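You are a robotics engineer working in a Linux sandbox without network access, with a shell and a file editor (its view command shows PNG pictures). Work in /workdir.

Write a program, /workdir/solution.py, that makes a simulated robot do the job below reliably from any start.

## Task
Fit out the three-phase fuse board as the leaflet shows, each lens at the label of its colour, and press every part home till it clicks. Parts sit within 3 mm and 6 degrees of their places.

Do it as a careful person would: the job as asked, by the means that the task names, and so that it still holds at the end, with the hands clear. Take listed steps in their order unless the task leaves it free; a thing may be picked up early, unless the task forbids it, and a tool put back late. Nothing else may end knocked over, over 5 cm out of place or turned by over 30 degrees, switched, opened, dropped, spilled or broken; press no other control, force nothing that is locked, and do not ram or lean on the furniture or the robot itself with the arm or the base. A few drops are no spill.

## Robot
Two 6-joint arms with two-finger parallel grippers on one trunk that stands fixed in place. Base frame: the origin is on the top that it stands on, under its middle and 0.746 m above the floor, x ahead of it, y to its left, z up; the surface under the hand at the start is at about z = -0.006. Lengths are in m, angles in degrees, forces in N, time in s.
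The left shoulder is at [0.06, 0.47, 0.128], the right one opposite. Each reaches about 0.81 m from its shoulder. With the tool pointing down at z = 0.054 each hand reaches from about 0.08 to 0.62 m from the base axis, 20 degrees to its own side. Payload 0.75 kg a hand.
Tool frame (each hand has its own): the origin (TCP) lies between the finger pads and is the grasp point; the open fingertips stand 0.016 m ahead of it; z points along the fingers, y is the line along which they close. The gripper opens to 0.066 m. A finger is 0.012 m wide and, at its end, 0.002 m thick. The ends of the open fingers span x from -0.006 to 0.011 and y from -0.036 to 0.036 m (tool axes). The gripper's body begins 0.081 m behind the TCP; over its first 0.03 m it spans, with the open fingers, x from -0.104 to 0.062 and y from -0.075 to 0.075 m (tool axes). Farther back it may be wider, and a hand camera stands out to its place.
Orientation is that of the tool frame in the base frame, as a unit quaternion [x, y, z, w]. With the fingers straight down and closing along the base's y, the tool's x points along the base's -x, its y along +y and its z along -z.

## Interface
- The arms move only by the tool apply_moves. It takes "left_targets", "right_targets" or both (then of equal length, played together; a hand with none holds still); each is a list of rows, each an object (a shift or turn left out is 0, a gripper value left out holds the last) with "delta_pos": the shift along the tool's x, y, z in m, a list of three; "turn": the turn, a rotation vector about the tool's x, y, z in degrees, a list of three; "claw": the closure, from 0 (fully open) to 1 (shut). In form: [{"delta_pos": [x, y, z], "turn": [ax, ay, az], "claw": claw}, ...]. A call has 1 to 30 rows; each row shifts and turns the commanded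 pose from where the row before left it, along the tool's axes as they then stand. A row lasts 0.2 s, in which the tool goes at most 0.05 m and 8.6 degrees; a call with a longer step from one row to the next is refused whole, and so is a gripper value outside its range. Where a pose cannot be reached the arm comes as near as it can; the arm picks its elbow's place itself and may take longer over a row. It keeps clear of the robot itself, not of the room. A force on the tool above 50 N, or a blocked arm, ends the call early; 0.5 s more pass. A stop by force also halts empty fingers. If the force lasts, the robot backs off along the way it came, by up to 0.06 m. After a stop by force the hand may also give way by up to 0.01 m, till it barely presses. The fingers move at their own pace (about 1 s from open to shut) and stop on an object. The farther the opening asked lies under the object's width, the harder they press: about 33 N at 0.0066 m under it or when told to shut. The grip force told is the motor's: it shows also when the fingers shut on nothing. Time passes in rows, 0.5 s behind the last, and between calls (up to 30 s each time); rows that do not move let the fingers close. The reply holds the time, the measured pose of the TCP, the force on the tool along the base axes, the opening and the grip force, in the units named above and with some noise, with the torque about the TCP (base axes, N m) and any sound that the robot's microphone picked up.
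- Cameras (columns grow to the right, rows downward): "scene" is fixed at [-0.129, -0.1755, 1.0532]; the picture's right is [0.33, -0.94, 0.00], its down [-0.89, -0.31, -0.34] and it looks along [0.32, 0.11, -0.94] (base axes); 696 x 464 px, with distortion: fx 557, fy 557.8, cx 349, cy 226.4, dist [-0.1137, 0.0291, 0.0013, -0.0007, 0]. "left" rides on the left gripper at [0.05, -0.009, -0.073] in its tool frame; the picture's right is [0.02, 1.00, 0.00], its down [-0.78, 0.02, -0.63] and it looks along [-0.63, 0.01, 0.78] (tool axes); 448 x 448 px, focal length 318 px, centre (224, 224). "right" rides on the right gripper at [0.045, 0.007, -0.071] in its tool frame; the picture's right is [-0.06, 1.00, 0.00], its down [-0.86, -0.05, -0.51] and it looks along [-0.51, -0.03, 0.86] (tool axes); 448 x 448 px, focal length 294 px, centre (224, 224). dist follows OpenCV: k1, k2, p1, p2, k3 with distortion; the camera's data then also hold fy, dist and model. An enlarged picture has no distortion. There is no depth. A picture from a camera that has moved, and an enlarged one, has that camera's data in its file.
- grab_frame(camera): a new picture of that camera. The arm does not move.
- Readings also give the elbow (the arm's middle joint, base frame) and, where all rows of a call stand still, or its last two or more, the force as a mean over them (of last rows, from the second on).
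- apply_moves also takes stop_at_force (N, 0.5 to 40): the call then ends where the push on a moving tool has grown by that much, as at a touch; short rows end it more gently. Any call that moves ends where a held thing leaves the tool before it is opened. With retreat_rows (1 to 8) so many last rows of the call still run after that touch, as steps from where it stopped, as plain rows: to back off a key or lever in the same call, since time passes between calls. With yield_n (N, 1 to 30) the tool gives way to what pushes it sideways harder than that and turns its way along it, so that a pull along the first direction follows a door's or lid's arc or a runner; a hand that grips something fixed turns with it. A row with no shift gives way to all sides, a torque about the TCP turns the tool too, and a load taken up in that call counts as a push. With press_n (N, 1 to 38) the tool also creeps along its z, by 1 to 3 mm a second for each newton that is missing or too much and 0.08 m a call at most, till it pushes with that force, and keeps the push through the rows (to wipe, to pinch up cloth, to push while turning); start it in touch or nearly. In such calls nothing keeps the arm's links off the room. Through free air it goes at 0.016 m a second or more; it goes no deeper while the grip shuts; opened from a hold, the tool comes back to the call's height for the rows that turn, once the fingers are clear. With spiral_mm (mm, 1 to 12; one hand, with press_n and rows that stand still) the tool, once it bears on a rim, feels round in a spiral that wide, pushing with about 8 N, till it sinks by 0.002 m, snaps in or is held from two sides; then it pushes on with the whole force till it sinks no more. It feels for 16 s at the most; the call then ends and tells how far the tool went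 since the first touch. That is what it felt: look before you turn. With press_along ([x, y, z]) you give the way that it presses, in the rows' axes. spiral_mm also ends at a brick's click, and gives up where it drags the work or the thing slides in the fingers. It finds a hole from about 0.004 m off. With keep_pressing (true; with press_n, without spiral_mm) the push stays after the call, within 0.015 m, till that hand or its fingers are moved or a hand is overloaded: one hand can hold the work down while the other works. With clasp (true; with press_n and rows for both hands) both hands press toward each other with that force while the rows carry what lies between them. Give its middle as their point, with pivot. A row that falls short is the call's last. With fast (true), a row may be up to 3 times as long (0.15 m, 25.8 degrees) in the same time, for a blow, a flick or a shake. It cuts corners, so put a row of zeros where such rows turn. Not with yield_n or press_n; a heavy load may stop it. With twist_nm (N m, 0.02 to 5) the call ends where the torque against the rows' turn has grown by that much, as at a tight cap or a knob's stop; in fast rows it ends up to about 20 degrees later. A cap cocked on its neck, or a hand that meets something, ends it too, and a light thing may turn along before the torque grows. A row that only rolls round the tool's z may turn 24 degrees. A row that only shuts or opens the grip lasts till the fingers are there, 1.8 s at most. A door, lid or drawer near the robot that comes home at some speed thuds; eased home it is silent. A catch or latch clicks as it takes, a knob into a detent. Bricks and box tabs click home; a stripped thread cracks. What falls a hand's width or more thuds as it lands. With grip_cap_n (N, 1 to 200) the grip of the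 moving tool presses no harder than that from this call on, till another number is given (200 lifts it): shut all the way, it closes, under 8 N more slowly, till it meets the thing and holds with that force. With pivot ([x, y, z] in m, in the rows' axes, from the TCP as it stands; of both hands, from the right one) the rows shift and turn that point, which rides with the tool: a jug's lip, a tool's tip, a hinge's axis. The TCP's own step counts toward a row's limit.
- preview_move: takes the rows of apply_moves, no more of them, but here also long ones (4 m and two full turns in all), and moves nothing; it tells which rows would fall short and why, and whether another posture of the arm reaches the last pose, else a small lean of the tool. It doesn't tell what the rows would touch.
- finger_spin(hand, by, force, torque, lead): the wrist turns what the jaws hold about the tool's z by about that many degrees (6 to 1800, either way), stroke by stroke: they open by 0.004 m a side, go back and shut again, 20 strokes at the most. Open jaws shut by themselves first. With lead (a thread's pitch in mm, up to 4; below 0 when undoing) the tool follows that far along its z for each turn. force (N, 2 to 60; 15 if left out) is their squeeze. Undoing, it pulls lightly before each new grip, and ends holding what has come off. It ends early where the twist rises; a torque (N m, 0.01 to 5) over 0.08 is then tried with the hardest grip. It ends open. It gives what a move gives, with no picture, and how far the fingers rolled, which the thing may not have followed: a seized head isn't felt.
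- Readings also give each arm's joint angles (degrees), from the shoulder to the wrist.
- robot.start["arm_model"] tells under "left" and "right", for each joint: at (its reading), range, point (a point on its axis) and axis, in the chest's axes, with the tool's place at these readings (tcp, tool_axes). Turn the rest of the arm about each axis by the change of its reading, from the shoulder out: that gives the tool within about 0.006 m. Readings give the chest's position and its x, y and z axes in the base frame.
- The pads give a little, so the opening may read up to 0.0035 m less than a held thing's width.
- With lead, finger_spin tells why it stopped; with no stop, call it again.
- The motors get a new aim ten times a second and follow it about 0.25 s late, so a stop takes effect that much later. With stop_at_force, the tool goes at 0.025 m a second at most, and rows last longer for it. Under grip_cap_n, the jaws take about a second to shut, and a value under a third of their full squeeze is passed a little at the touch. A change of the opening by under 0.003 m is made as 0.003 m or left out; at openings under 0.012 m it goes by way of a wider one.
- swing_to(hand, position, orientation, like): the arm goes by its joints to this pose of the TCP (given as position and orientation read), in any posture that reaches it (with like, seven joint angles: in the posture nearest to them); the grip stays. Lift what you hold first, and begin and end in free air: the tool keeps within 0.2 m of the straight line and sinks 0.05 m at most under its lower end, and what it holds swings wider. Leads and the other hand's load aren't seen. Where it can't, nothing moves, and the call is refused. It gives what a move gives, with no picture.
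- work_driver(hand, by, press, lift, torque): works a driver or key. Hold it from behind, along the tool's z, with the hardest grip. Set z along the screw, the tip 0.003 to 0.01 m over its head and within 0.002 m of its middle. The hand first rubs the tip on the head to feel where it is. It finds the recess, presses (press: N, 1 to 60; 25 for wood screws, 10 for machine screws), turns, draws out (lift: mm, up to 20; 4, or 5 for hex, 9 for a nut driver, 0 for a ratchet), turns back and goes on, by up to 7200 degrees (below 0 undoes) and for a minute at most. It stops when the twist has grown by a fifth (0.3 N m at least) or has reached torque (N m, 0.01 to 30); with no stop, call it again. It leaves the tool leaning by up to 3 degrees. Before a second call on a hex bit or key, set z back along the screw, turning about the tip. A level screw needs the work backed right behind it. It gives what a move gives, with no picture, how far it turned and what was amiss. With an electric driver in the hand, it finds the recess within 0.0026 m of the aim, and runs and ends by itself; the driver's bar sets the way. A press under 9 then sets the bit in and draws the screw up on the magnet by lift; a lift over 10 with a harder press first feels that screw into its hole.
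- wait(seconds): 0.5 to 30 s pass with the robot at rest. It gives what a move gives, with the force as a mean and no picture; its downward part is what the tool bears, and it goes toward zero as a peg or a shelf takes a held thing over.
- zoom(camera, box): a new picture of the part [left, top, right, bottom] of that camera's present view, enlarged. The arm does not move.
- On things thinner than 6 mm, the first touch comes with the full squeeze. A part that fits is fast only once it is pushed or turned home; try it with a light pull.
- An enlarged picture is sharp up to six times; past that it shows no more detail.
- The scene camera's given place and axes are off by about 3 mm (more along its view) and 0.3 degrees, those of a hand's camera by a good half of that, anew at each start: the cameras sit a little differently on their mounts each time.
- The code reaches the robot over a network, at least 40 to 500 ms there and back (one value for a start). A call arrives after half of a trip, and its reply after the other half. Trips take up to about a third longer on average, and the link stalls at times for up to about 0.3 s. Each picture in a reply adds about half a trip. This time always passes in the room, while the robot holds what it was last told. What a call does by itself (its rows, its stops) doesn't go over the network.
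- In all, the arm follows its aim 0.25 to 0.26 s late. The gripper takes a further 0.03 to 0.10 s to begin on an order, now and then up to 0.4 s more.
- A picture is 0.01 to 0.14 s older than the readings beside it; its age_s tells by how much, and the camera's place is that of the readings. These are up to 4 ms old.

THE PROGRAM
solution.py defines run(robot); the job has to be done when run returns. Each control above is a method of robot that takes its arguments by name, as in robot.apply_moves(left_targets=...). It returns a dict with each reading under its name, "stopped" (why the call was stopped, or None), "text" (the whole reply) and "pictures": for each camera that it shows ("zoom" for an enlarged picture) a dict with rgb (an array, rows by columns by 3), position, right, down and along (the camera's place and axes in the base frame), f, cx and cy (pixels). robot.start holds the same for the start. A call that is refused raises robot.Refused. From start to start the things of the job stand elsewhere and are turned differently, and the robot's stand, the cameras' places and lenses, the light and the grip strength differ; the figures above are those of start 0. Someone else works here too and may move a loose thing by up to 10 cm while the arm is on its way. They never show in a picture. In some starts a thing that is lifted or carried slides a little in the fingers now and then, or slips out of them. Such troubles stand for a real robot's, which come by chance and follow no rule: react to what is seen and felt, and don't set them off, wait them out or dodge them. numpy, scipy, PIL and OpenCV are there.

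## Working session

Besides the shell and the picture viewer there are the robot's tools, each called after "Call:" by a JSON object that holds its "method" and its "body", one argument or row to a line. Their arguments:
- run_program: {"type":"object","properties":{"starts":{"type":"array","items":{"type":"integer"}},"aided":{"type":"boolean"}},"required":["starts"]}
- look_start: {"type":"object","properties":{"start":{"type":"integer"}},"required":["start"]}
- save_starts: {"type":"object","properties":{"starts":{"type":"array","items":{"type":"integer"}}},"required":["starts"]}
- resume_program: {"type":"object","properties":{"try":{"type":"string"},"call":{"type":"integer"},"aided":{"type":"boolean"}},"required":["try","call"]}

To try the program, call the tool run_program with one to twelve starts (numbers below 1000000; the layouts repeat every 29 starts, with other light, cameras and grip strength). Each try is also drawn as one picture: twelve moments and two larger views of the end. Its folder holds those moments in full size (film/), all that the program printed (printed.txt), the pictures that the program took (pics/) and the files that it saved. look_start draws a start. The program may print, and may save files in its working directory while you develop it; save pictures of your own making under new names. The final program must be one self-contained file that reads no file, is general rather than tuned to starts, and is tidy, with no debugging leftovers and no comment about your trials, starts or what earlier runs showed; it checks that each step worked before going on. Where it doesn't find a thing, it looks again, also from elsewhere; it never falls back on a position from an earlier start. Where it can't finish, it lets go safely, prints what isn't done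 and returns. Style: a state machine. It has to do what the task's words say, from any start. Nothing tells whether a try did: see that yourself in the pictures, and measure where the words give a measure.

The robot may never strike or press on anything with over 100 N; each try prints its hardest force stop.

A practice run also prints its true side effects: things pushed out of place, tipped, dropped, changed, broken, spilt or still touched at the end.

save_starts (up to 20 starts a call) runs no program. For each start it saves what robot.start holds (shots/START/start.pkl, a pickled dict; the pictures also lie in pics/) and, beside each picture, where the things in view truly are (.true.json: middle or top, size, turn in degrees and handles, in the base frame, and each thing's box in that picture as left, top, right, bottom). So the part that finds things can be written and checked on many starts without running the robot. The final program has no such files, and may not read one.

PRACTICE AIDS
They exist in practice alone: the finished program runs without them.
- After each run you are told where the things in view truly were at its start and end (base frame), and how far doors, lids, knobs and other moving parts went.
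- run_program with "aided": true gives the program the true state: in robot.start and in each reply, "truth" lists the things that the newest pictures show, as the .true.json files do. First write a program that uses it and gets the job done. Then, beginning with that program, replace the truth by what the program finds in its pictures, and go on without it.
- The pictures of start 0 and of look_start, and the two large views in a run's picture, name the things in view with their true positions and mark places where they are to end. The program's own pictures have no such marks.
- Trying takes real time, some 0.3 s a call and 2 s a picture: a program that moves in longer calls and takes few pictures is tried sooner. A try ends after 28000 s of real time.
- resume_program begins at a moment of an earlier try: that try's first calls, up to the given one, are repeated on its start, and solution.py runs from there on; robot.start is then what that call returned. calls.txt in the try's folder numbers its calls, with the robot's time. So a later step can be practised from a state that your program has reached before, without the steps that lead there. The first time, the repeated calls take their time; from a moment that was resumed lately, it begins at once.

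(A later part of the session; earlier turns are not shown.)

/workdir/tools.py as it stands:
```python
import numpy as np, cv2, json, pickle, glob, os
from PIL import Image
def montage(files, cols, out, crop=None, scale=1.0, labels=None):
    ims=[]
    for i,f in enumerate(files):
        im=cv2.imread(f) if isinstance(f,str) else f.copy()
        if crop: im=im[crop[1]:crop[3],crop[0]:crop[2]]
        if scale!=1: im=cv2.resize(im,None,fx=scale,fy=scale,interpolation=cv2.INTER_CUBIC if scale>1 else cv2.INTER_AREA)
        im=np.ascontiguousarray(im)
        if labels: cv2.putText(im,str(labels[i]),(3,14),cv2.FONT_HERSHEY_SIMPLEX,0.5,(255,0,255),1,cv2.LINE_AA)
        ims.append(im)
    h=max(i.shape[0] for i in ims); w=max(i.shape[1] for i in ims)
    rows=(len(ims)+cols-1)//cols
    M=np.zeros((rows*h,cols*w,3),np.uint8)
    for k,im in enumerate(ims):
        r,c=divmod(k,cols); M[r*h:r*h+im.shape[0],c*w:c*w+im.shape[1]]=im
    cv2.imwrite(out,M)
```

View /workdir/tmp/m1.png

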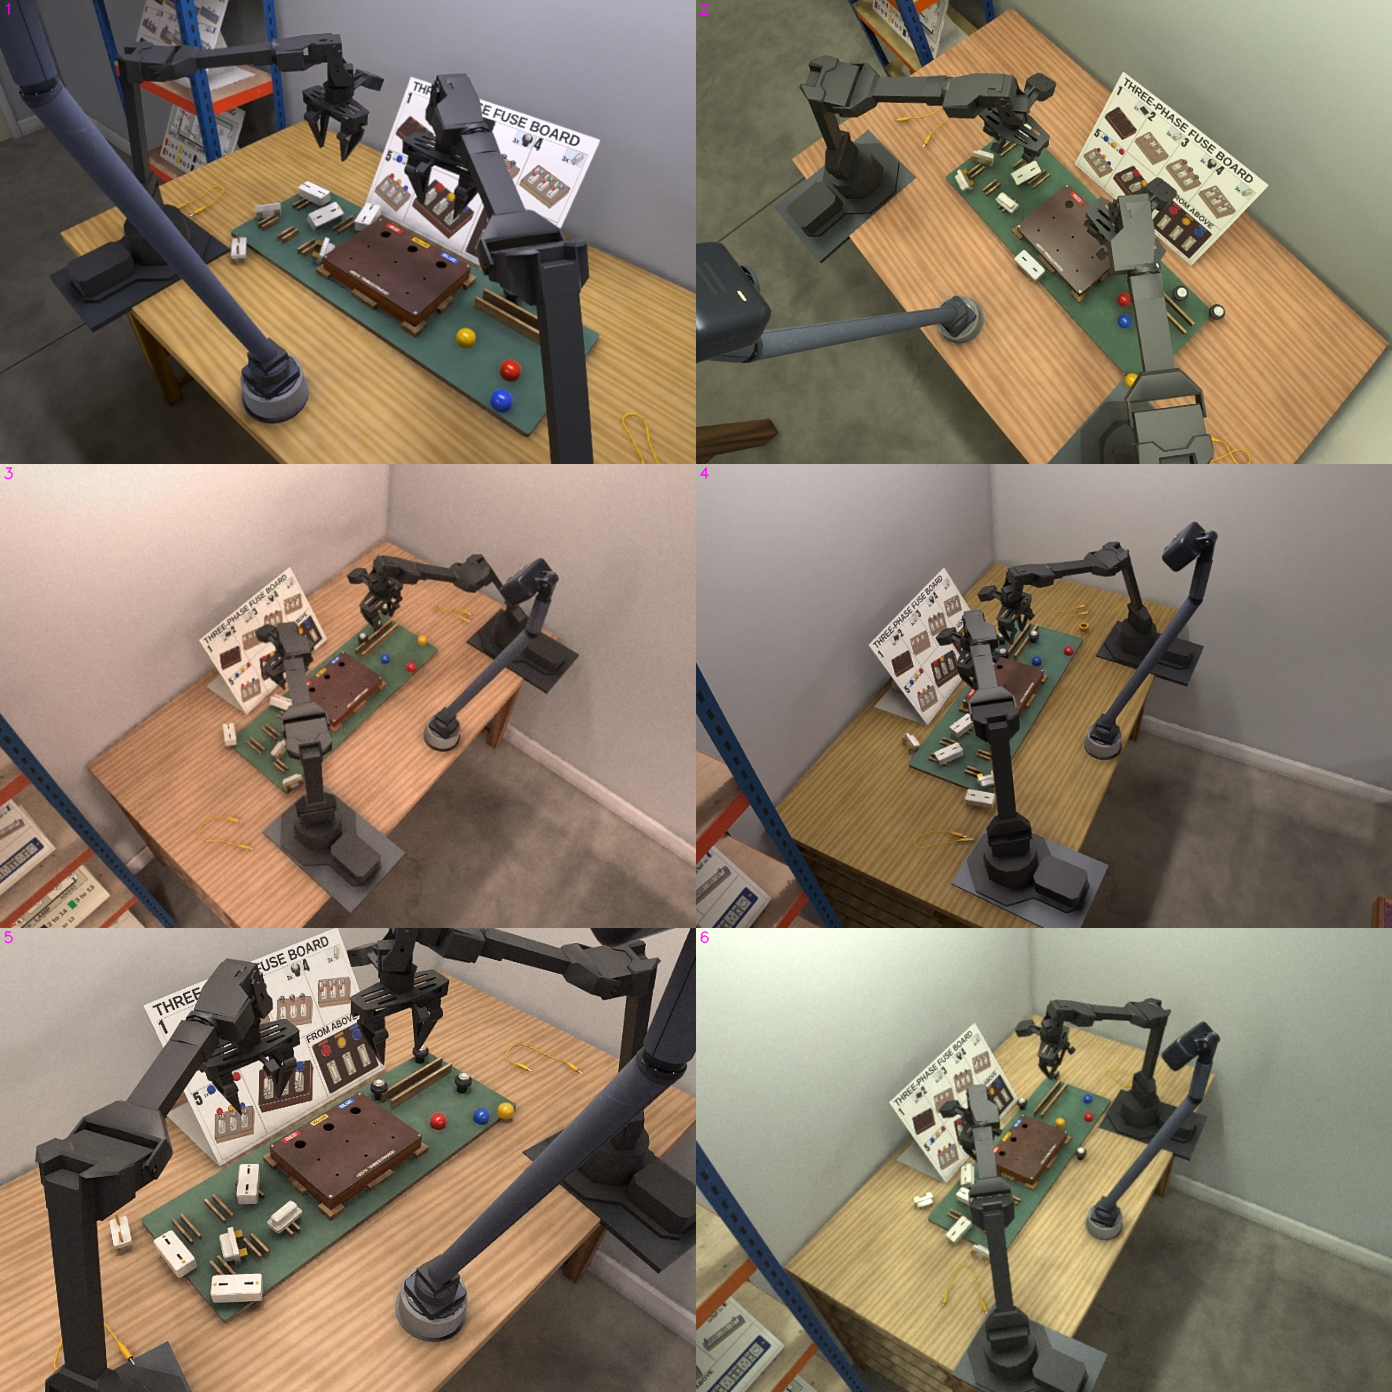

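```bash
cd /workdir; cat > stats.py <<'EOF'
from tools import *
import sys
def things(i):
    out=[]
    for c in ['scene','left','right']:
        for t in json.load(open(f'shots/{i}/pics/000_{c}.true.json'))['things']:
            if not any(o['name']==t['name'] and np.allclose(o['centre'],t['centre'],atol=0.002) for o in out): out.append(t)
    return out
if __name__=='__main__':
  for i in sorted(int(x) for x in os.listdir('shots')):
    T=things(i)
    b=[t for t in T if t['name']=='three-phase fuse board'][0]
    s=f"{i:3d} brd {b['centre'][0]:.2f},{b['centre'][1]:+.2f} y{b['yaw']:.0f} s{b['size'][0]/0.23:.3f} "
    for n,k in [('porcelain fuse base','B'),('panel lamp body','L'),('porcelain fuse carrier','C'),('lamp lens','N')]:
        s+=' '+k+':'+','.join(str(t['tilt']) for t in T if t['name']==n)
    c=json.load(open(f'shots/{i}/pics/000_scene.json'))
    print(s, np.round(c['position'],2), c['f'])
EOF
python3 stats.py; python3 -c "
from stats import *
import collections
print(collections.Counter(t['name'] for i in range(40) for t in things(i)))
for n in ['porcelain fuse base','panel lamp body','porcelain fuse carrier','lamp lens']:
    P=np.array([t['centre'] for i in range(40) for t in things(i) if t['name']==n]); print(n,P.min(0),P.max(0))
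for i in [0,29]:
    for t in things(i): print(t['name'],t['centre'],t.get('yaw'),t.get('tilt'))
"
```

```text
  0 brd 0.34,-0.10 y-89 s0.996  B:15,0,0 L:0,0,0 C:111,111,0 N:0,0,0 [-0.13 -0.18  1.05] 557.0
  1 brd 0.34,+0.03 y-89 s1.043  B:0,29,0 L:0,0 C:111,180,111 N:0,0,0 [-0.26 -0.45  0.72] 516.1
  2 brd 0.32,-0.06 y-94 s0.974  B:16,0,29 L:0,0,0 C:111,111,0 N:0,0,0 [ 0.05 -0.26  1.04] 443.7
  3 brd 0.34,+0.10 y-89 s0.987  B:14,29 L:5,0,0 C:111,111,111 N:0,0,0 [-0.45  0.9   1.49] 589.0
  4 brd 0.35,-0.05 y-88 s1.009  B:0,0,0 L:6,0,5 C:111,111,0 N:0,180,0 [-0.29  1.09  1.3 ] 577.4
  5 brd 0.34,-0.06 y-81 s1.009  B:0,0,0 L:5,0,0 C:91,180,0 N:0,0,0 [-0.31  0.36  0.81] 581.6
  6 brd 0.33,-0.14 y-93 s1.004  B:15,0,29 L:0,0,0 C:111,111,111 N:0,0,0 [-0.26  0.93  1.39] 566.0
  7 brd 0.32,-0.13 y-89 s0.983  B:29,34,29 L:0,0,0 C:111,114,0 N:0,0,0 [-0.3   0.73  1.5 ] 571.7
  8 brd 0.34,-0.04 y-91 s1.004  B:3,29,0 L:0,0,0 C:111,111 N:0,0,0 [-0.59  1.62  1.38] 566.0
  9 brd 0.35,+0.12 y-90 s1.017  B:0,29,0 L:0,0,0 C:111,111,0 N:0,0,0 [-0.31 -0.48  0.87] 594.9
 10 brd 0.33,+0.08 y-88 s1.026  B:0,30,0 L:5,0,4 C:111,111,0 N:0,0 [0.01 0.01 1.07] 552.0
 11 brd 0.35,-0.11 y-84 s0.978  B:35,29,0 L:0,0,0 C:111,111,111 N:0,0,0 [-0.58  0.87  1.21] 583.2
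 12 brd 0.37,-0.14 y-83 s0.983  B:90,0,29 L:0,0,0 C:111,102,0 N:0,0,0 [-0.27  0.41  0.63] 556.6
 13 brd 0.33,-0.01 y-89 s1.022  B:23,15,6 L:0,0,0 C:111,180,111 N:0,0,0 [-0.2  -0.51  0.8 ] 564.4
 14 brd 0.36,-0.07 y-94 s1.043  B:29,90,0 L:0,70,0 C:114,180,111 N:0,0,0 [0.01 0.5  0.93] 437.4
 15 brd 0.34,-0.02 y-97 s1.039  B:90,0,0 L:0,0,0 C:111,111,91 N:0,0,0 [-0.53  1.07  1.07] 583.2
 16 brd 0.32,-0.16 y-95 s0.965  B:29,29,29 L:0,0,70 C:114,111,0 N:0,0,0 [-0.08 -0.72  0.8 ] 444.1
 17 brd 0.34,+0.04 y-84 s1.039  B:17,0,4 L:0,0,0 C:180,0,0 N:0,0 [-0.22 -0.61  1.17] 589.0
 18 brd 0.34,+0.01 y-90 s1.022  B:0,24,29 L:0,0,0 C:111,111,111 N:0,31,0 [-0.44  0.74  0.97] 594.9
 19 brd 0.31,-0.03 y-94 s1.013  B:29,24,3 L:0,0,0 C:111,43,111 N:0,0,0 [-0.32  1.13  1.27] 566.0
 20 brd 0.34,-0.11 y-93 s1.004  B:90,29,29 L:0,0,0 C:111,111,0 N:0,0,0 [-0.42  0.92  1.37] 566.0
 21 brd 0.34,+0.04 y-98 s0.987  B:0,0,0 L:0,69 C:111,110,0 N:0,180,0 [-0.22  1.16  1.34] 577.4
 22 brd 0.32,-0.03 y-92 s1.026  B:29,29,29 L:0,0,0 C:110,103,0 N:27,0,0 [-0.06  0.45  0.91] 519.3
 23 brd 0.35,-0.02 y-85 s1.009  B:23,33,0 L:0,0,0 C:120,180,0 N:0,0,0 [-0.06 -0.08  1.05] 546.7
 24 brd 0.35,-0.02 y-95 s1.009  B:21,18,4 L:0,5,0 C:113,0 N:0,0,0 [-0.03  0.6   0.8 ] 501.9
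 25 brd 0.34,+0.05 y-85 s1.013  B:23,24,0 L:5,0,70 C:111,111,0 N:0,0 [-0.03 -0.13  1.06] 491.6
 26 brd 0.31,+0.09 y-88 s0.987  B:90,0,29 L:0,0,0 C:0,180,92 N:0,0,0 [-0.57  1.23  1.1 ] 577.4
 27 brd 0.33,-0.00 y-90 s0.970  B:13,22,0 L:0,0,5 C:111,111,0 N:0,0,0 [-0.81  1.04  1.04] 554.9
 28 brd 0.32,-0.05 y-95 s0.970  B:22,0,0 L:0,0,5 C:111,111,0 N:0,154,0 [-0.32  1.03  1.36] 600.9
 29 brd 0.34,-0.10 y-89 s0.996  B:14,0,0 L:0,0,0 C:114,43,0 N:0,0,0 [-0.36  0.47  0.65] 583.2
 30 brd 0.34,+0.03 y-89 s1.043  B:0,29,0 L:0,0,0 C:111,180,111 N:0,0,0 [-0.03  0.66  0.78] 461.2
 31 brd 0.32,-0.06 y-94 s0.974  B:16,0,29 L:0,0,0 C:111,111,0 N:0,0,0 [-0.01 -0.04  1.05] 583.2
 32 brd 0.34,+0.10 y-89 s0.987  B:15,15,29 L:5,0,0 C:111,111,111 N:0,0,0 [-0.32  0.47  0.84] 589.0
 33 brd 0.35,-0.05 y-88 s1.009  B:0,0,0 L:6,0,5 C:111,101,0 N:0,0 [ 0.04 -0.19  1.1 ] 450.7
 34 brd 0.34,-0.06 y-81 s1.009  B:0,0,0 L:5,0,0 C:91,111,0 N:0,0,0 [ 0.02 -0.04  1.09] 560.4
 35 brd 0.33,-0.14 y-93 s1.004  B:15,0,29 L:0,0,0 C:43,43,111 N:0,0,0 [-0.06  0.59  1.21] 577.4
 36 brd 0.32,-0.13 y-89 s0.983  B:29,33,29 L:0,0,0 C:111,180,0 N:0,0,0 [-0.33  0.84  0.78] 566.0
 37 brd 0.34,-0.04 y-91 s1.004  B:3,90,0 L:0,0,0 C:111,43,111 N:0,0,0 [-0.7   1.43  1.54] 583.2
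 38 brd 0.35,+0.12 y-90 s1.017  B:0,29,0 L:0,0,0 C:103,111,0 N:24,0,0 [-0.43  1.01  1.5 ] 560.4
 39 brd 0.33,+0.08 y-88 s1.026  B:0,24,0 L:5,0,5 C:114,111,0 N:0,0,0 [-0.54  1.17  1.2 ] 577.4
Counter({'porcelain fuse base': 119, 'panel lamp body': 118, 'porcelain fuse carrier': 118, 'lamp lens': 116, 'three-phase fuse board': 40, 'fuse board kit board': 35, 'fuse board leaflet': 35, 'yellow link plug': 32, 'yellow link lead': 20})
porcelain fuse base [ 0.156 -0.031  0.007] [0.553 0.485 0.029]
panel lamp body [ 0.085 -0.524  0.011] [ 0.551 -0.017  0.035]
porcelain fuse carrier [ 0.13  -0.086  0.005] [0.52  0.526 0.032]
lamp lens [ 0.165 -0.539  0.003] [ 0.365 -0.069  0.023]
porcelain fuse base [0.27, 0.265, 0.016] 151.0 15
porcelain fuse base [0.383, 0.148, 0.023] -89.0 0
porcelain fuse base [0.384, 0.083, 0.023] -89.0 0
panel lamp body [0.441, -0.256, 0.027] 14.0 0
panel lamp body [0.448, -0.457, 0.027] 22.0 0
panel lamp body [0.196, -0.313, 0.016] -99.0 0
porcelain fuse carrier [0.16, -0.086, 0.009] 117.0 111
porcelain fuse carrier [0.269, 0.113, 0.02] 91.0 111
porcelain fuse carrier [0.276, 0.078, 0.026] -89.0 0
lamp lens [0.243, -0.378, 0.018] 43.0 0
lamp lens [0.254, -0.489, 0.006] -155.0 0
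lamp lens [0.283, -0.316, 0.018] 94.0 0
three-phase fuse board [0.337, -0.104, 0.027] -89.0 0
fuse board kit board [0.337, -0.104, 0.012] -89.0 0
yellow link lead [0.297, -0.647, -0.001] None None
fuse board leaflet [0.584, -0.158, 0.123] -88.0 0
porcelain fuse base [0.268, 0.262, 0.016] 151.0 14
porcelain fuse base [0.383, 0.148, 0.023] -89.0 0
porcelain fuse base [0.384, 0.083, 0.023] -89.0 0
panel lamp body [0.441, -0.256, 0.027] 14.0 0
panel lamp body [0.448, -0.457, 0.027] 22.0 0
panel lamp body [0.196, -0.313, 0.016] -99.0 0
porcelain fuse carrier [0.187, -0.082, 0.015] 141.0 114
porcelain fuse carrier [0.27, 0.117, 0.02] -96.0 43
porcelain fuse carrier [0.275, 0.079, 0.026] -91.0 0
lamp lens [0.243, -0.378, 0.018] 43.0 0
lamp lens [0.254, -0.489, 0.006] -155.0 0
lamp lens [0.283, -0.316, 0.018] 94.0 0
three-phase fuse board [0.337, -0.104, 0.027] -89.0 0
fuse board kit board [0.337, -0.104, 0.012] -89.0 0
fuse board leaflet [0.584, -0.158, 0.123] -88.0 0
yellow link lead [0.299, -0.65, -0.002] None None
```

```bash
cd /workdir; cat > solution.py <<'EOF'
import numpy as np, pickle
def run(robot):
    print(robot.start.keys())
    print(robot.start.get('truth'))
    r=robot.zoom(camera='scene', box=[400,60,600,260]); print(r['text']); print({k:v for k,v in r['pictures']['zoom'].items() if k!='rgb'}, r['pictures']['zoom']['rgb'].shape)
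    print(r.keys()); print(r.get('truth'))
    r=robot.zoom(camera='scene', box=[240,130,360,250])
    r=robot.zoom(camera='scene', box=[310,180,430,300])
    r=robot.grab_frame(camera='left'); print(r['text']); print(r.get('truth'))
    r=robot.zoom(camera='left', box=[0,0,224,224]); print(r['text']); print({k:v for k,v in r['pictures']['zoom'].items() if k!='rgb'}, r['pictures']['zoom']['rgb'].shape)
    r=robot.apply_moves(left_targets=[dict(delta_pos=[0,0,0.03])]); print(r['text']); print(r['pictures'].keys()); print(r.get('truth'))
    r=robot.preview_move(left_targets=[dict(delta_pos=[0,0,0.03], turn=[0,60,0])]); print(r)
    r=robot.wait(seconds=0.5); print(r['text'])
    print([x for x in dir(robot) if not x.startswith('_')])
EOF
```

```text
(no output)
```

Call:
{"method": "run_program", "body": {
  "starts": [2],
  "aided": true
}}

```text
start 2: the program ran to its end; ended at 6 s after 8 calls; force stops 0; side effects: none; picture: runs/003_start2/film.png
truly, at the start (base frame, m): porcelain fuse base middle [0.46, 0.248, 0.02], turned -61.0 degrees; porcelain fuse base middle [0.203, -0.031, 0.026], turned 179.0 degrees; porcelain fuse base middle [0.368, 0.152, 0.025], turned 76.0 degrees; panel lamp body middle [0.399, -0.245, 0.032], turned 148.0 degrees; panel lamp body middle [0.42, -0.42, 0.032], turned -166.0 degrees; panel lamp body middle [0.396, -0.331, 0.032], turned 65.0 degrees; porcelain fuse carrier middle [0.324, 0.263, 0.025], turned 25.0 degrees; porcelain fuse carrier middle [0.246, 0.25, 0.025], turned 164.0 degrees; porcelain fuse carrier middle [0.277, 0.124, 0.031], turned 4.0 degrees; lamp lens middle [0.298, -0.245, 0.022], turned -157.0 degrees; lamp lens middle [0.174, -0.379, 0.022], turned -6.0 degrees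; lamp lens middle [0.262, -0.279, 0.022], turned -52.0 degrees; three-phase fuse board middle [0.321, -0.06, 0.031], turned -94.0 degrees; fuse board kit board middle [0.321, -0.06, 0.017], turned -94.0 degrees; fuse board leaflet middle [0.572, -0.113, 0.124], turned -91.0 degrees; yellow link plug middle [0.258, 0.425, 0.004], turned 110.0 degrees
truly, at the end (base frame, m): porcelain fuse base middle [0.46, 0.248, 0.02], turned -61.0 degrees; porcelain fuse base middle [0.203, -0.031, 0.026], turned 179.0 degrees; porcelain fuse base middle [0.368, 0.152, 0.025], turned 76.0 degrees; panel lamp body middle [0.399, -0.245, 0.032], turned 148.0 degrees; panel lamp body middle [0.42, -0.42, 0.032], turned -166.0 degrees; panel lamp body middle [0.396, -0.331, 0.032], turned 65.0 degrees; porcelain fuse carrier middle [0.324, 0.263, 0.025], turned 25.0 degrees; porcelain fuse carrier middle [0.246, 0.25, 0.025], turned 164.0 degrees; porcelain fuse carrier middle [0.277, 0.124, 0.031], turned 4.0 degrees; lamp lens middle [0.298, -0.245, 0.022], turned -157.0 degrees; lamp lens middle [0.174, -0.379, 0.022], turned -6.0 degrees; lamp lens middle [0.262, -0.279, 0.022], turned -52.0 degrees; three-phase fuse board middle [0.321, -0.06, 0.031], turned -94.0 degrees; fuse board kit board middle [0.321, -0.06, 0.017], turned -94.0 degrees; fuse board leaflet middle [0.572, -0.113, 0.124], turned -91.0 degrees; yellow link plug middle [0.258, 0.425, 0.004], turned 110.0 degrees
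lt': 0, 'foot_top_z': [0.011, 0.053]}, {'name': 'panel lamp body', 'centre': [0.396, -0.331, 0.032], 'size': [0.035, 0.035, 0.042], 'yaw': 65.0, 'tilt': 0, 'foot_top_z': [0.011, 0.053]}, {'name': 'porcelain fuse carrier', 'centre': [0.324, 0.263, 0.025], 'size': [0.028, 0.056, 0.036], 'yaw': 25.0, 'tilt': 111, 'foot_top_z': [0.005, 0.044]}, {'name': 'porcelain fuse carrier', 'centre': [0.246, 0.25, 0.025], 'size': [0.028, 0.056, 0.036], 'yaw': 164.0, 'tilt': 111, 'foot_top_z': [0.005, 0.044]}, {'name': 'porcelain fuse carrier', 'centre': [0.277, 0.124, 0.031], 'size': [0.028, 0.056, 0.036], 'yaw': 4.0, 'tilt': 0, 'foot_top_z': [0.013, 0.049]}, {'name': 'lamp lens', 'centre': [0.298, -0.245, 0.022], 'size': [0.031, 0.031, 0.023], 'yaw': -157.0, 'tilt': 0, 'foot_top_z': [0.011, 0.034]}, {'name': 'lamp lens', 'centre': [0.174, -0.379, 0.022], 'size': [0.031, 0.031, 0.023], 'yaw': -6.0, 'tilt': 0, 'foot_top_z': [0.011, 0.034]}, {'name': 'lamp lens', 'centre': [0.262, -0.279, 0.022], 'size': [0.031, 0.031, 0.023], 'yaw': -52.0, 'tilt': 0, 'foot_top_z': [0.011, 0.034]}, {'name': 'three-phase fuse board', 'centre': [0.321, -0.06, 0.031], 'size': [0.224, 0.168, 0.041], 'yaw': -94.0, 'tilt': 0, 'foot_top_z': [0.011, 0.052]}, {'name': 'fuse board kit board', 'centre': [0.321, -0.06, 0.017], 'size': [0.709, 0.252, 0.035], 'yaw': -94.0, 'tilt': 0, 'foot_top_z': [0.0, 0.035]}, {'name': 'fuse board leaflet', 'centre': [0.572, -0.113, 0.124], 'size': [0.395, 0.181, 0.25], 'yaw': -91.0, 'tilt': 0, 'foot_top_z': [0.0, 0.249]}, {'name': 'yellow link plug', 'centre': [0.258, 0.425, 0.004], 'size': [0.009, 0.009, 0.047], 'yaw': 110.0, 'tilt': 90, 'foot_top_z': [-0.001, 0.009]}], 'pictures': {}}
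clock: 5.8
left_position: [0.331, 0.1249, 0.2016]
left_orientation: [0.003, 1.0, 0.012, -0.008]
left_force: [6.1, -8.6, 3.1]
left_mean force: [7.23, -8.47, 3.09]
left_torque: [0.07, 0.15, -0.03]
left_opening: 0.0659
left_gripper_force: 0.1
left_joint angles: [51.9, 17.0, 0.0, 72.3, -0.1, 92.3, 51.6]
left_elbow: [0.1488, 0.356, 0.3981]
right_position: [0.3053, -0.1759, 0.235]
right_orientation: [-0.004, 1.0, -0.008, -0.008]
right_force: [-2.1, -2.7, -1.7]
right_mean force: [-1.28, -2.09, -1.4]
right_torque: [0.08, 0.0, 0.01]
right_opening: 0.0659
right_gripper_force: 0.0
right_joint angles: [50.1, 5.5, 0.0, 81.9, 0.1, 94.0, 49.7]
right_elbow: [0.1158, -0.4031, 0.421]
chest position: [-0.0, -0.0, 0.128]
chest axes: [[1.0, 0.0, 0.0], [0.0, 1.0, 0.0], [0.0, 0.0, 1.0]]
['Refused', 'start']
```

```bash
cd /workdir; ls -R runs/003_start2 | head -60; cat runs/003_start2/calls.txt; cut -c1-420 runs/003_start2/printed.txt | grep -v -E "^(left_|right_|chest)"
```

```text
runs/003_start2:
calls.txt
film
film.png
pics
printed.txt
solution.py

runs/003_start2/film:
00_0s.png
01_0s.png
02_0s.png
03_6s.png
04_6s.png
05_6s.png
06_6s.png
07_6s.png
08_6s.png
09_6s.png
10_6s.png
11_6s.png

runs/003_start2/pics:
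000_left.json
000_left.png
000_right.json
000_right.png
000_scene.json
000_scene.png
001_zoom.json
001_zoom.png
002_zoom.json
002_zoom.png
003_zoom.json
003_zoom.png
004_left.json
004_left.png
005_zoom.json
005_zoom.png
1 0.2 s zoom
2 0.8 s zoom
3 1.4 s zoom
4 2.0 s grab_frame
5 2.6 s zoom
6 3.9 s apply_moves
7 4.4 s preview_move
8 5.8 s wait
dict_keys(['stopped', 'text', 'clock', 'left_position', 'left_orientation', 'left_force', 'left_torque', 'left_opening', 'left_gripper_force', 'left_joint angles', 'left_elbow', 'right_position', 'right_orientation', 'right_force', 'right_torque', 'right_opening', 'right_gripper_force', 'right_joint angles', 'right_elbow', 'chest position', 'chest axes', 'truth', 'pictures', 'arm_model'])
[{'name': 'porcelain fuse base', 'centre': [0.46, 0.248, 0.02], 'size': [0.034, 0.073, 0.031], 'yaw': -61.0, 'tilt': 16, 'foot_top_z': [-0.005, 0.046]}, {'name': 'porcelain fuse base', 'centre': [0.203, -0.031, 0.026], 'size': [0.034, 0.073, 0.031], 'yaw': 179.0, 'tilt': 0, 'foot_top_z': [0.011, 0.041]}, {'name': 'porcelain fuse base', 'centre': [0.368, 0.152, 0.025], 'size': [0.034, 0.073, 0.031], 'yaw': 76.0, 'tilt
2.22 times; it has an f, cx and cy of its own
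{'position': array([ 0.0458, -0.2586,  1.0431]), 'right': array([ 0.694 , -0.7199,  0.    ]), 'down': array([-0.674 , -0.6498, -0.3515]), 'along': array([ 0.253 ,  0.2439, -0.9362]), 'f': 984.5, 'cx': 29.4, 'cy': 381.5, 'age_s': 0.027} (460, 696, 3)
dict_keys(['stopped', 'text', '2.22 times; it has an f, cx and cy of its own', 'truth', 'pictures'])
[{'name': 'porcelain fuse base', 'centre': [0.46, 0.248, 0.02], 'size': [0.034, 0.073, 0.031], 'yaw': -61.0, 'tilt': 16, 'foot_top_z': [-0.005, 0.046]}, {'name': 'porcelain fuse base', 'centre': [0.203, -0.031, 0.026], 'size': [0.034, 0.073, 0.031], 'yaw': 179.0, 'tilt': 0, 'foot_top_z': [0.011, 0.041]}, {'name': 'porcelain fuse base', 'centre': [0.368, 0.152, 0.025], 'size': [0.034, 0.073, 0.031], 'yaw': 76.0, 'tilt
taken
[{'name': 'porcelain fuse base', 'centre': [0.46, 0.248, 0.02], 'size': [0.034, 0.073, 0.031], 'yaw': -61.0, 'tilt': 16, 'foot_top_z': [-0.005, 0.046]}, {'name': 'porcelain fuse base', 'centre': [0.203, -0.031, 0.026], 'size': [0.034, 0.073, 0.031], 'yaw': 179.0, 'tilt': 0, 'foot_top_z': [0.011, 0.041]}, {'name': 'porcelain fuse base', 'centre': [0.368, 0.152, 0.025], 'size': [0.034, 0.073, 0.031], 'yaw': 76.0, 'tilt
2.00 times; it has an f, cx and cy of its own
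{'position': array([0.2824, 0.1209, 0.3064]), 'right': array([0.0126, 0.9949, 0.1002]), 'down': array([ 0.849 , -0.0636,  0.5246]), 'along': array([ 0.5283,  0.0784, -0.8454]), 'f': 584.4, 'cx': 448.0, 'cy': 448.0, 'age_s': 0.04} (448, 448, 3)
clock: 3.9
left joints allow a turn about the tool's z of: [220.0, -120.0]
dict_keys([])
[{'name': 'porcelain fuse base', 'centre': [0.46, 0.248, 0.02], 'size': [0.034, 0.073, 0.031], 'yaw': -61.0, 'tilt': 16, 'foot_top_z': [-0.005, 0.046]}, {'name': 'porcelain fuse base', 'centre': [0.203, -0.031, 0.026], 'size': [0.034, 0.073, 0.031], 'yaw': 179.0, 'tilt': 0, 'foot_top_z': [0.011, 0.041]}, {'name': 'porcelain fuse base', 'centre': [0.368, 0.152, 0.025], 'size': [0.034, 0.073, 0.031], 'yaw': 76.0, 'tilt
{'stopped': None, 'text': 'left hand would fall short: row 1 (row 1: joint 5 at its end (1 is at the shoulder); short by 0.005 m and 12.0 degrees; no clear posture reaches the last pose from here; it does with the tool turned by [-8.0, 0.0, 13.0] degrees about the base axes)', 'left hand would fall short': 'row 1 (row 1: joint 5 at its end (1 is at the shoulder); short by 0.005 m and 12.0 degrees; no clear posture re
clock: 5.8
['Refused', 'start']
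```

```bash
cd /workdir; python3 -c "
from tools import *
d='runs/003_start2/pics/'
montage([d+x for x in ['001_zoom.png','002_zoom.png','003_zoom.png','005_zoom.png']],2,'tmp/m.png')"
```

```text
(no output)
```

View /workdir/tmp/m.png

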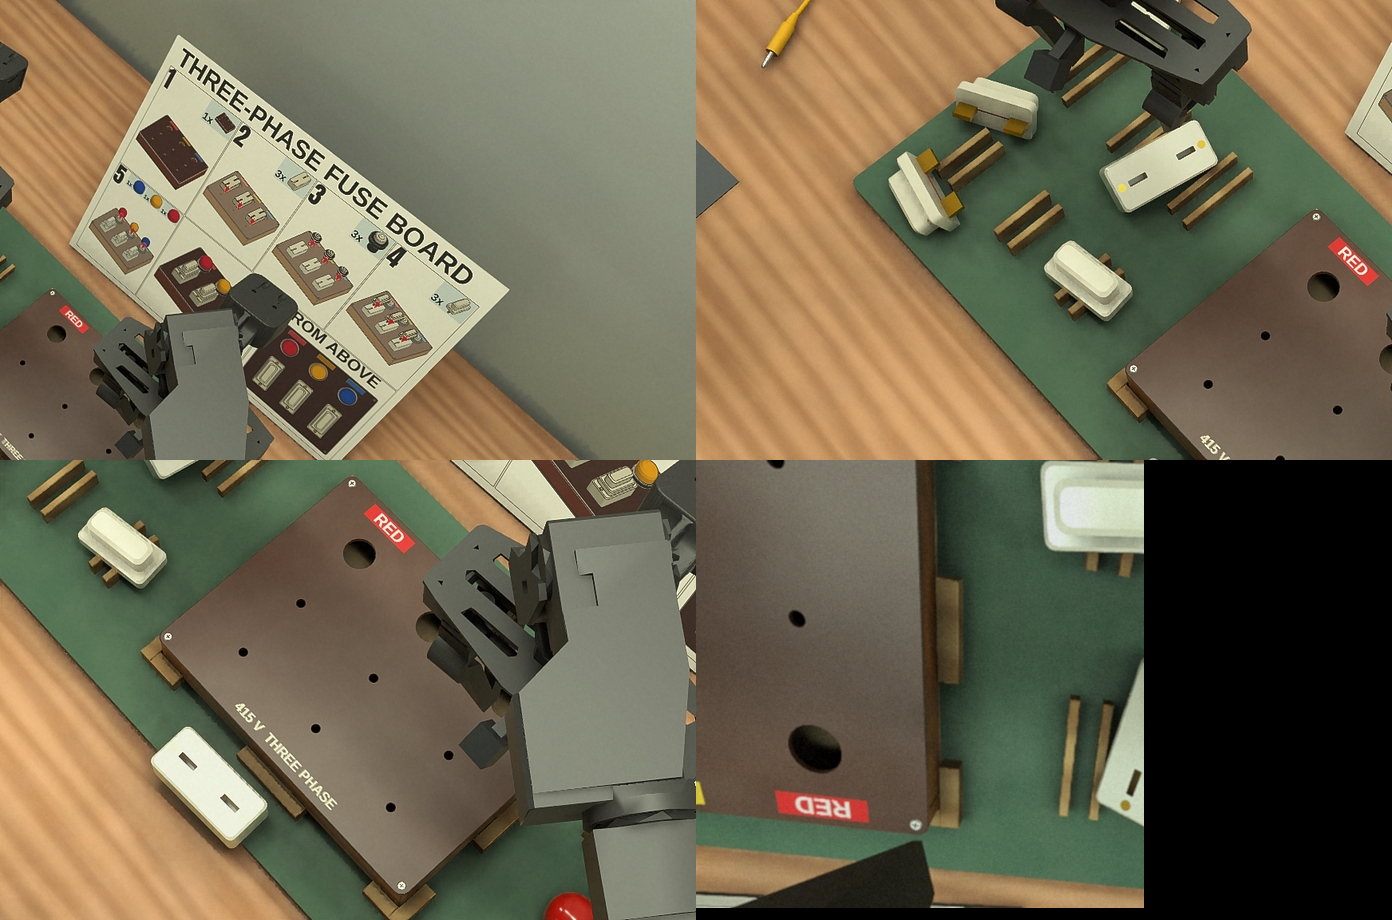

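```bash
cd /workdir; python3 -c "
from tools import *
from scipy.spatial.transform import Rotation as Ro
np.set_printoptions(precision=3,suppress=True,linewidth=200)
for i in range(0,40,2):
    d=pickle.load(open(f'shots/{i}/start.pkl','rb'))
    s=''
    for h in ['left','right']:
        R=Ro.from_quat(d[h+'_orientation']).as_matrix(); p=np.array(d[h+'_position']); c=d['pictures'][h]
        s+=f\" {R.T@(c['position']-p)} {R.T@c['along']} {c['f']} {'dist' in c} \"
    print(i,s,d['pictures']['left']['rgb'].shape[:2],d['pictures']['scene']['rgb'].shape[:2],d['pictures']['scene'].get('model'),d['arm_model']['left']['point'][1])
P=np.array([pickle.load(open(f'shots/{i}/start.pkl','rb'))['left_position']+pickle.load(open(f'shots/{i}/start.pkl','rb'))['right_position'] for i in range(40)]); print(P.min(0),P.max(0))
print(set(pickle.load(open(f'shots/{i}/start.pkl','rb'))['pictures']['scene'].get('model') for i in range(40)))
"
```

```text
0  [ 0.051 -0.008 -0.074] [-0.629  0.011  0.778] 317.9 False  [ 0.044  0.007 -0.069] [-0.51  -0.025  0.86 ] 294.1 False  (448, 448) (464, 696) radial [0.06, 0.47, 0.0]
2  [ 0.049 -0.004 -0.072] [-0.538  0.064  0.84 ] 292.2 False  [ 0.051  0.009 -0.068] [-0.561  0.007  0.828] 261.3 False  (448, 448) (464, 696) radial [0.06, 0.47, 0.0]
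4  [ 0.049 -0.005 -0.073] [-0.57  -0.004  0.821] 260.3 False  [ 0.048  0.001 -0.069] [-0.529 -0.013  0.848] 299.1 False  (448, 448) (464, 696) radial [0.06, 0.47, 0.0]
6  [ 0.055 -0.002 -0.074] [-0.544 -0.015  0.839] 293.0 False  [ 0.045 -0.    -0.069] [-0.602  0.009  0.799] 292.5 False  (448, 448) (464, 696) radial [0.06, 0.47, 0.0]
8  [ 0.044  0.    -0.071] [-0.528  0.084  0.845] 259.2 False  [ 0.044  0.002 -0.07 ] [-0.533 -0.052  0.844] 257.7 False  (448, 448) (464, 696) radial [0.06, 0.47, 0.0]
10  [ 0.046 -0.008 -0.072] [-0.612  0.085  0.786] 269.6 False  [ 0.052  0.003 -0.072] [-0.619 -0.076  0.781] 320.2 False  (448, 448) (464, 696) radial [0.06, 0.47, 0.0]
12  [ 0.051  0.002 -0.073] [-0.555  0.045  0.831] 298.5 False  [ 0.044  0.008 -0.068] [-0.575 -0.01   0.818] 314.7 False  (448, 448) (464, 696) radial [0.06, 0.47, 0.0]
14  [ 0.045 -0.008 -0.071] [-0.615  0.001  0.789] 269.6 False  [ 0.044 -0.002 -0.069] [-0.629 -0.     0.777] 306.1 False  (448, 448) (464, 696) radial [0.06, 0.47, 0.0]
16  [ 0.045  0.002 -0.073] [-0.613  0.049  0.788] 281.0 False  [ 0.05  -0.001 -0.068] [-0.523 -0.052  0.851] 264.7 False  (448, 448) (464, 696) radial [0.06, 0.47, 0.0]
18  [ 0.049 -0.001 -0.075] [-0.527  0.004  0.85 ] 273.1 False  [ 0.042  0.007 -0.069] [-0.637 -0.097  0.765] 322.1 False  (448, 448) (464, 696) radial [0.06, 0.47, 0.0]
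20  [ 0.051 -0.008 -0.072] [-0.603 -0.002  0.797] 265.2 False  [ 0.048  0.003 -0.072] [-0.607 -0.041  0.794] 296.2 False  (448, 448) (464, 696) radial [0.06, 0.47, 0.0]
22  [ 0.053 -0.005 -0.072] [-0.608 -0.022  0.793] 262.0 False  [ 0.049 -0.003 -0.068] [-0.582 -0.039  0.812] 295.3 False  (448, 448) (464, 696) radial [0.06, 0.47, 0.0]
24  [ 0.048 -0.008 -0.07 ] [-0.615  0.088  0.784] 282.9 False  [ 0.052  0.    -0.072] [-0.591 -0.105  0.8  ] 301.8 False  (448, 448) (464, 696) radial [0.06, 0.47, 0.0]
26  [ 0.05  -0.007 -0.074] [-0.62   0.011  0.785] 315.5 False  [ 0.052 -0.001 -0.07 ] [-0.608 -0.078  0.79 ] 268.6 False  (448, 448) (464, 696) radial [0.06, 0.47, 0.0]
28  [ 0.047 -0.003 -0.073] [-0.526  0.061  0.848] 310.2 False  [ 0.055  0.004 -0.073] [-0.596 -0.081  0.799] 293.7 False  (448, 448) (464, 696) radial [0.06, 0.47, 0.0]
30  [ 0.051 -0.005 -0.075] [-0.514  0.016  0.858] 305.5 False  [ 0.05   0.007 -0.071] [-0.526 -0.082  0.846] 256.3 False  (448, 448) (464, 696) radial [0.06, 0.47, 0.0]
32  [ 0.05   0.001 -0.071] [-0.512  0.07   0.856] 307.2 False  [ 0.048  0.002 -0.069] [-0.571 -0.089  0.816] 273.6 False  (448, 448) (464, 696) radial [0.06, 0.47, 0.0]
34  [ 0.054 -0.007 -0.076] [-0.518 -0.002  0.855] 255.5 False  [ 0.051 -0.002 -0.069] [-0.508 -0.04   0.86 ] 300.2 False  (448, 448) (464, 696) radial [0.06, 0.47, 0.0]
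36  [ 0.047 -0.    -0.072] [-0.604 -0.007  0.797] 312.1 False  [ 0.048  0.007 -0.072] [-0.624 -0.092  0.776] 283.9 False  (448, 448) (464, 696) radial [0.06, 0.47, 0.0]
38  [ 0.051 -0.006 -0.074] [-0.562  0.002  0.827] 258.6 False  [ 0.051 -0.002 -0.071] [-0.632 -0.02   0.775] 303.2 False  (448, 448) (464, 696) radial [0.06, 0.47, 0.0]
[ 0.257  0.026  0.227  0.266 -0.47   0.202] [ 0.372  0.383  0.352  0.422 -0.005  0.327]
{'radial'}
```

View /workdir/tmp/m2.png

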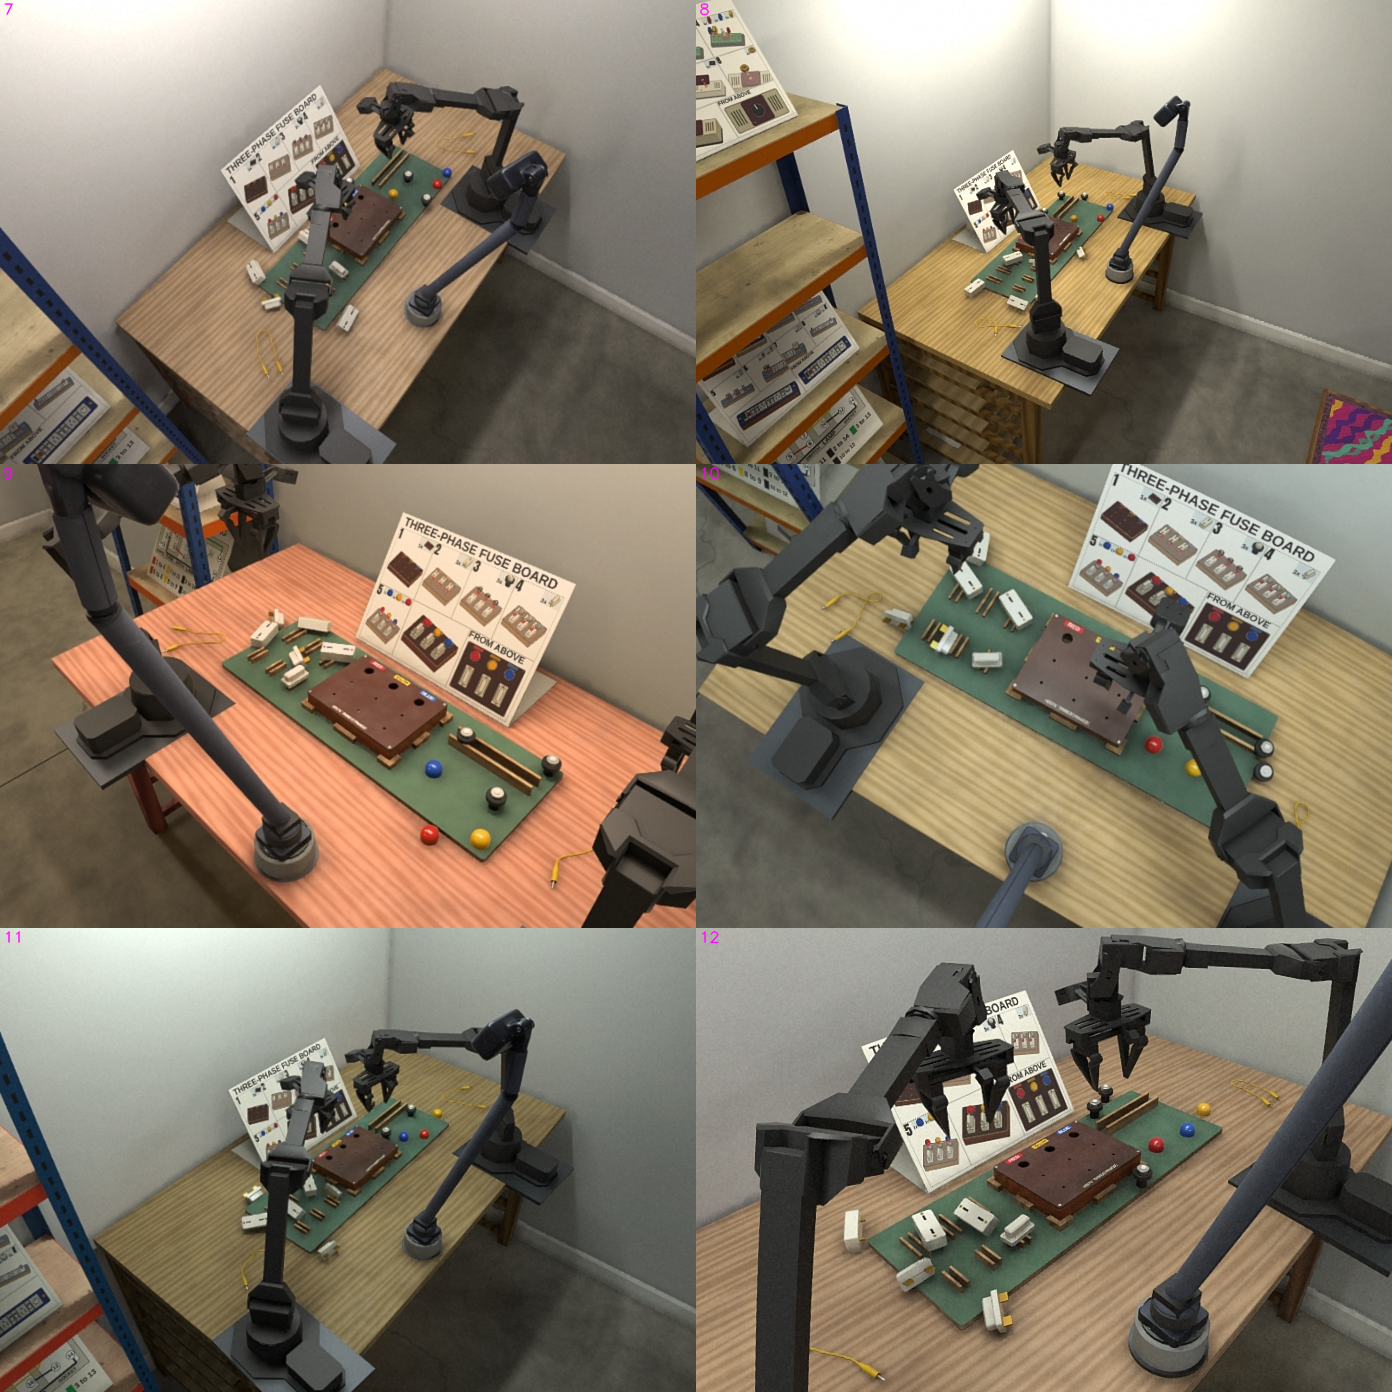

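```bash
cd /workdir; mkdir -p exp; cat > exp/lib0.py <<'EOF'
import numpy as np, pickle, time
from scipy.spatial.transform import Rotation as Ro
np.set_printoptions(precision=4,suppress=True,linewidth=200)
def pose(R=None,p=(0,0,0)):
    T=np.eye(4); T[:3,3]=p
    if R is not None: T[:3,:3]=R
    return T
def inv(T): return pose(T[:3,:3].T,-T[:3,:3].T@T[:3,3])
def rot(v): return Ro.from_rotvec(np.asarray(v,float),degrees=True).as_matrix()
def rvec(R): return Ro.from_matrix(R[:3,:3]).as_rotvec(degrees=True)
DOWN=np.diag([-1.,1,-1])
def down(yaw=0,pitch=0,roll=0): return rot([0,0,yaw])@DOWN@rot([0,pitch,0])@rot([roll,0,0])
LOG=[]
class Arm:
    def __init__(s,robot,side):
        s.robot=robot; s.side=side; s.take(robot.start); s.cmd=s.T.copy()
    def take(s,r):
        h=s.side; s.r=r
        s.T=pose(Ro.from_quat(r[h+'_orientation']).as_matrix(),r[h+'_position']); s.q=np.array(r[h+'_joint angles']); s.F=np.array(r[h+'_force']); s.open=r[h+'_opening']
    def rows(s,A,B,step=0.03,turn=7,claw=None):
        D=inv(A)@B; rv=rvec(D)
        n=max(1,int(np.ceil(max(np.linalg.norm(D[:3,3])/step,np.linalg.norm(rv)/turn))))
        out=[];P=A
        for k in range(1,n+1):
            Q=A@pose(rot(rv*k/n),D[:3,3]*k/n); d=inv(P)@Q; P=Q
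            row=dict(delta_pos=d[:3,3].tolist(),turn=rvec(d).tolist())
            if claw is not None: row['claw']=claw
            out.append(row)
        return out
    def send(s,rows,**kw):
        for i in range(0,len(rows),30):
            r=s.robot.apply_moves(**{s.side+'_targets':rows[i:i+30]},**kw); s.take(r)
            if r['stopped']: print('STOPPED',r['stopped']); break
        return r
    def go(s,B,step=0.03,turn=7,claw=None,still=0,**kw):
        r=s.send(s.rows(s.cmd,B,step,turn,claw)+[dict(delta_pos=[0,0,0])]*still,**kw); s.cmd=B.copy(); return r
    def err(s):
        return f"dp {np.round((s.T[:3,3]-s.cmd[:3,3])*1000,1)} dr {np.round(rvec(s.T[:3,:3]@s.cmd[:3,:3].T),2)} F {s.F} q {s.q}"
    def shot(s,tag='',box=None):
        r=s.robot.grab_frame(camera=s.side) if box is None else s.robot.zoom(camera=s.side,box=box)
        p=list(r['pictures'].values())[0]
        LOG.append(dict(tag=tag,side=s.side,pic=p,T=s.T.copy(),q=s.q.copy(),cmd=s.cmd.copy(),open=s.open,truth=r.get('truth')))
        return p
def proj(p,X):
    d=np.asarray(X)-p['position']; return np.array([p['cx']+p['f']*(d@p['right'])/(d@p['along']),p['cy']+p['f']*(d@p['down'])/(d@p['along'])])
def scene_zoom(robot,X,half,tag=''):
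    c=robot.start['pictures']['scene']; d=np.asarray(X)-c['position']; z=d@c['along']
    x,y=d@c['right']/z,d@c['down']/z; k=c['dist']; r2=x*x+y*y; g=1+k[0]*r2+k[1]*r2*r2
    u,v=c['cx']+c['f']*x*g,c['cy']+c['fy']*y*g; h=c['f']*half/z
    r=robot.zoom(camera='scene',box=[float(max(0,u-1.5*h)),float(max(0,v-h)),float(min(696,u+1.5*h)),float(min(464,v+h))])
    LOG.append(dict(tag=tag,side='scene',pic=r['pictures']['zoom'],truth=r.get('truth'))); return r
def extra(r):
    return [l for l in r['text'].split('\n') if not l.startswith(('left_','right_','chest','clock','left joints','right joints'))]
def save(): pickle.dump(LOG,open('log.pkl','wb'))
EOF
cat > exp/e1.py <<'EOF'
def run(robot):
    L=Arm(robot,'left'); Rr=Arm(robot,'right')
    b=[t for t in robot.start['truth'] if t['name'].startswith('three')][0]; c=np.array(b['centre'])
    t0=time.time()
    Rr.go(pose(down(),[0.3,-0.5,0.25])); print('R',Rr.err())
    for k in range(3):
        L.go(L.cmd); print('still',L.err())
    L.go(pose(down(),[c[0],c[1]+0.1,0.15])); print(L.err())
    for d in [(0,0,-0.001)]*5+[(0,0,0.001)]*10+[(0.001,0,0)]*8+[(-0.001,0,0)]*8+[(0,0.001,0)]*8+[(0,-0.001,0)]*8:
        L.go(pose(None,d)@L.cmd); print(d,L.err())
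    print(time.time()-t0)
    for yaw,pitch,dx,dy,z in [(0,30,0,0,0.2),(0,0,-0.05,0,0.15),(0,0,0,0.07,0.11),(0,0,0,0,0.11),(0,0,0,-0.07,0.11),(-45,0,0,0,0.11),(-90,0,0,0.03,0.11),(-135,0,0,0,0.11),(-179,0,0,0,0.11),(-90,30,0,0.03,0.15),(-60,-20,-0.03,0.05,0.11),(0,-20,-0.05,0,0.11),(0,40,-0.0,0,0.11),(45,0,-0.03,-0.03,0.11)]:
        r=L.go(pose(down(yaw,pitch),[c[0]+dx,c[1]+dy,z]),still=1); print(yaw,pitch,L.err(),extra(r)); L.shot()
    print(time.time()-t0)
    L.go(pose(down(),[0.3,0.55,0.25]))
    for t in robot.start['truth']:
        if 'porcelain' in t['name'] or 'lamp' in t['name']: r=scene_zoom(robot,t['centre'],0.05); print(r['text'])
    scene_zoom(robot,c,0.12)
    print(time.time()-t0)
    save()
EOF
cat exp/lib0.py exp/e1.py > solution.py
```

```text
(no output)
```

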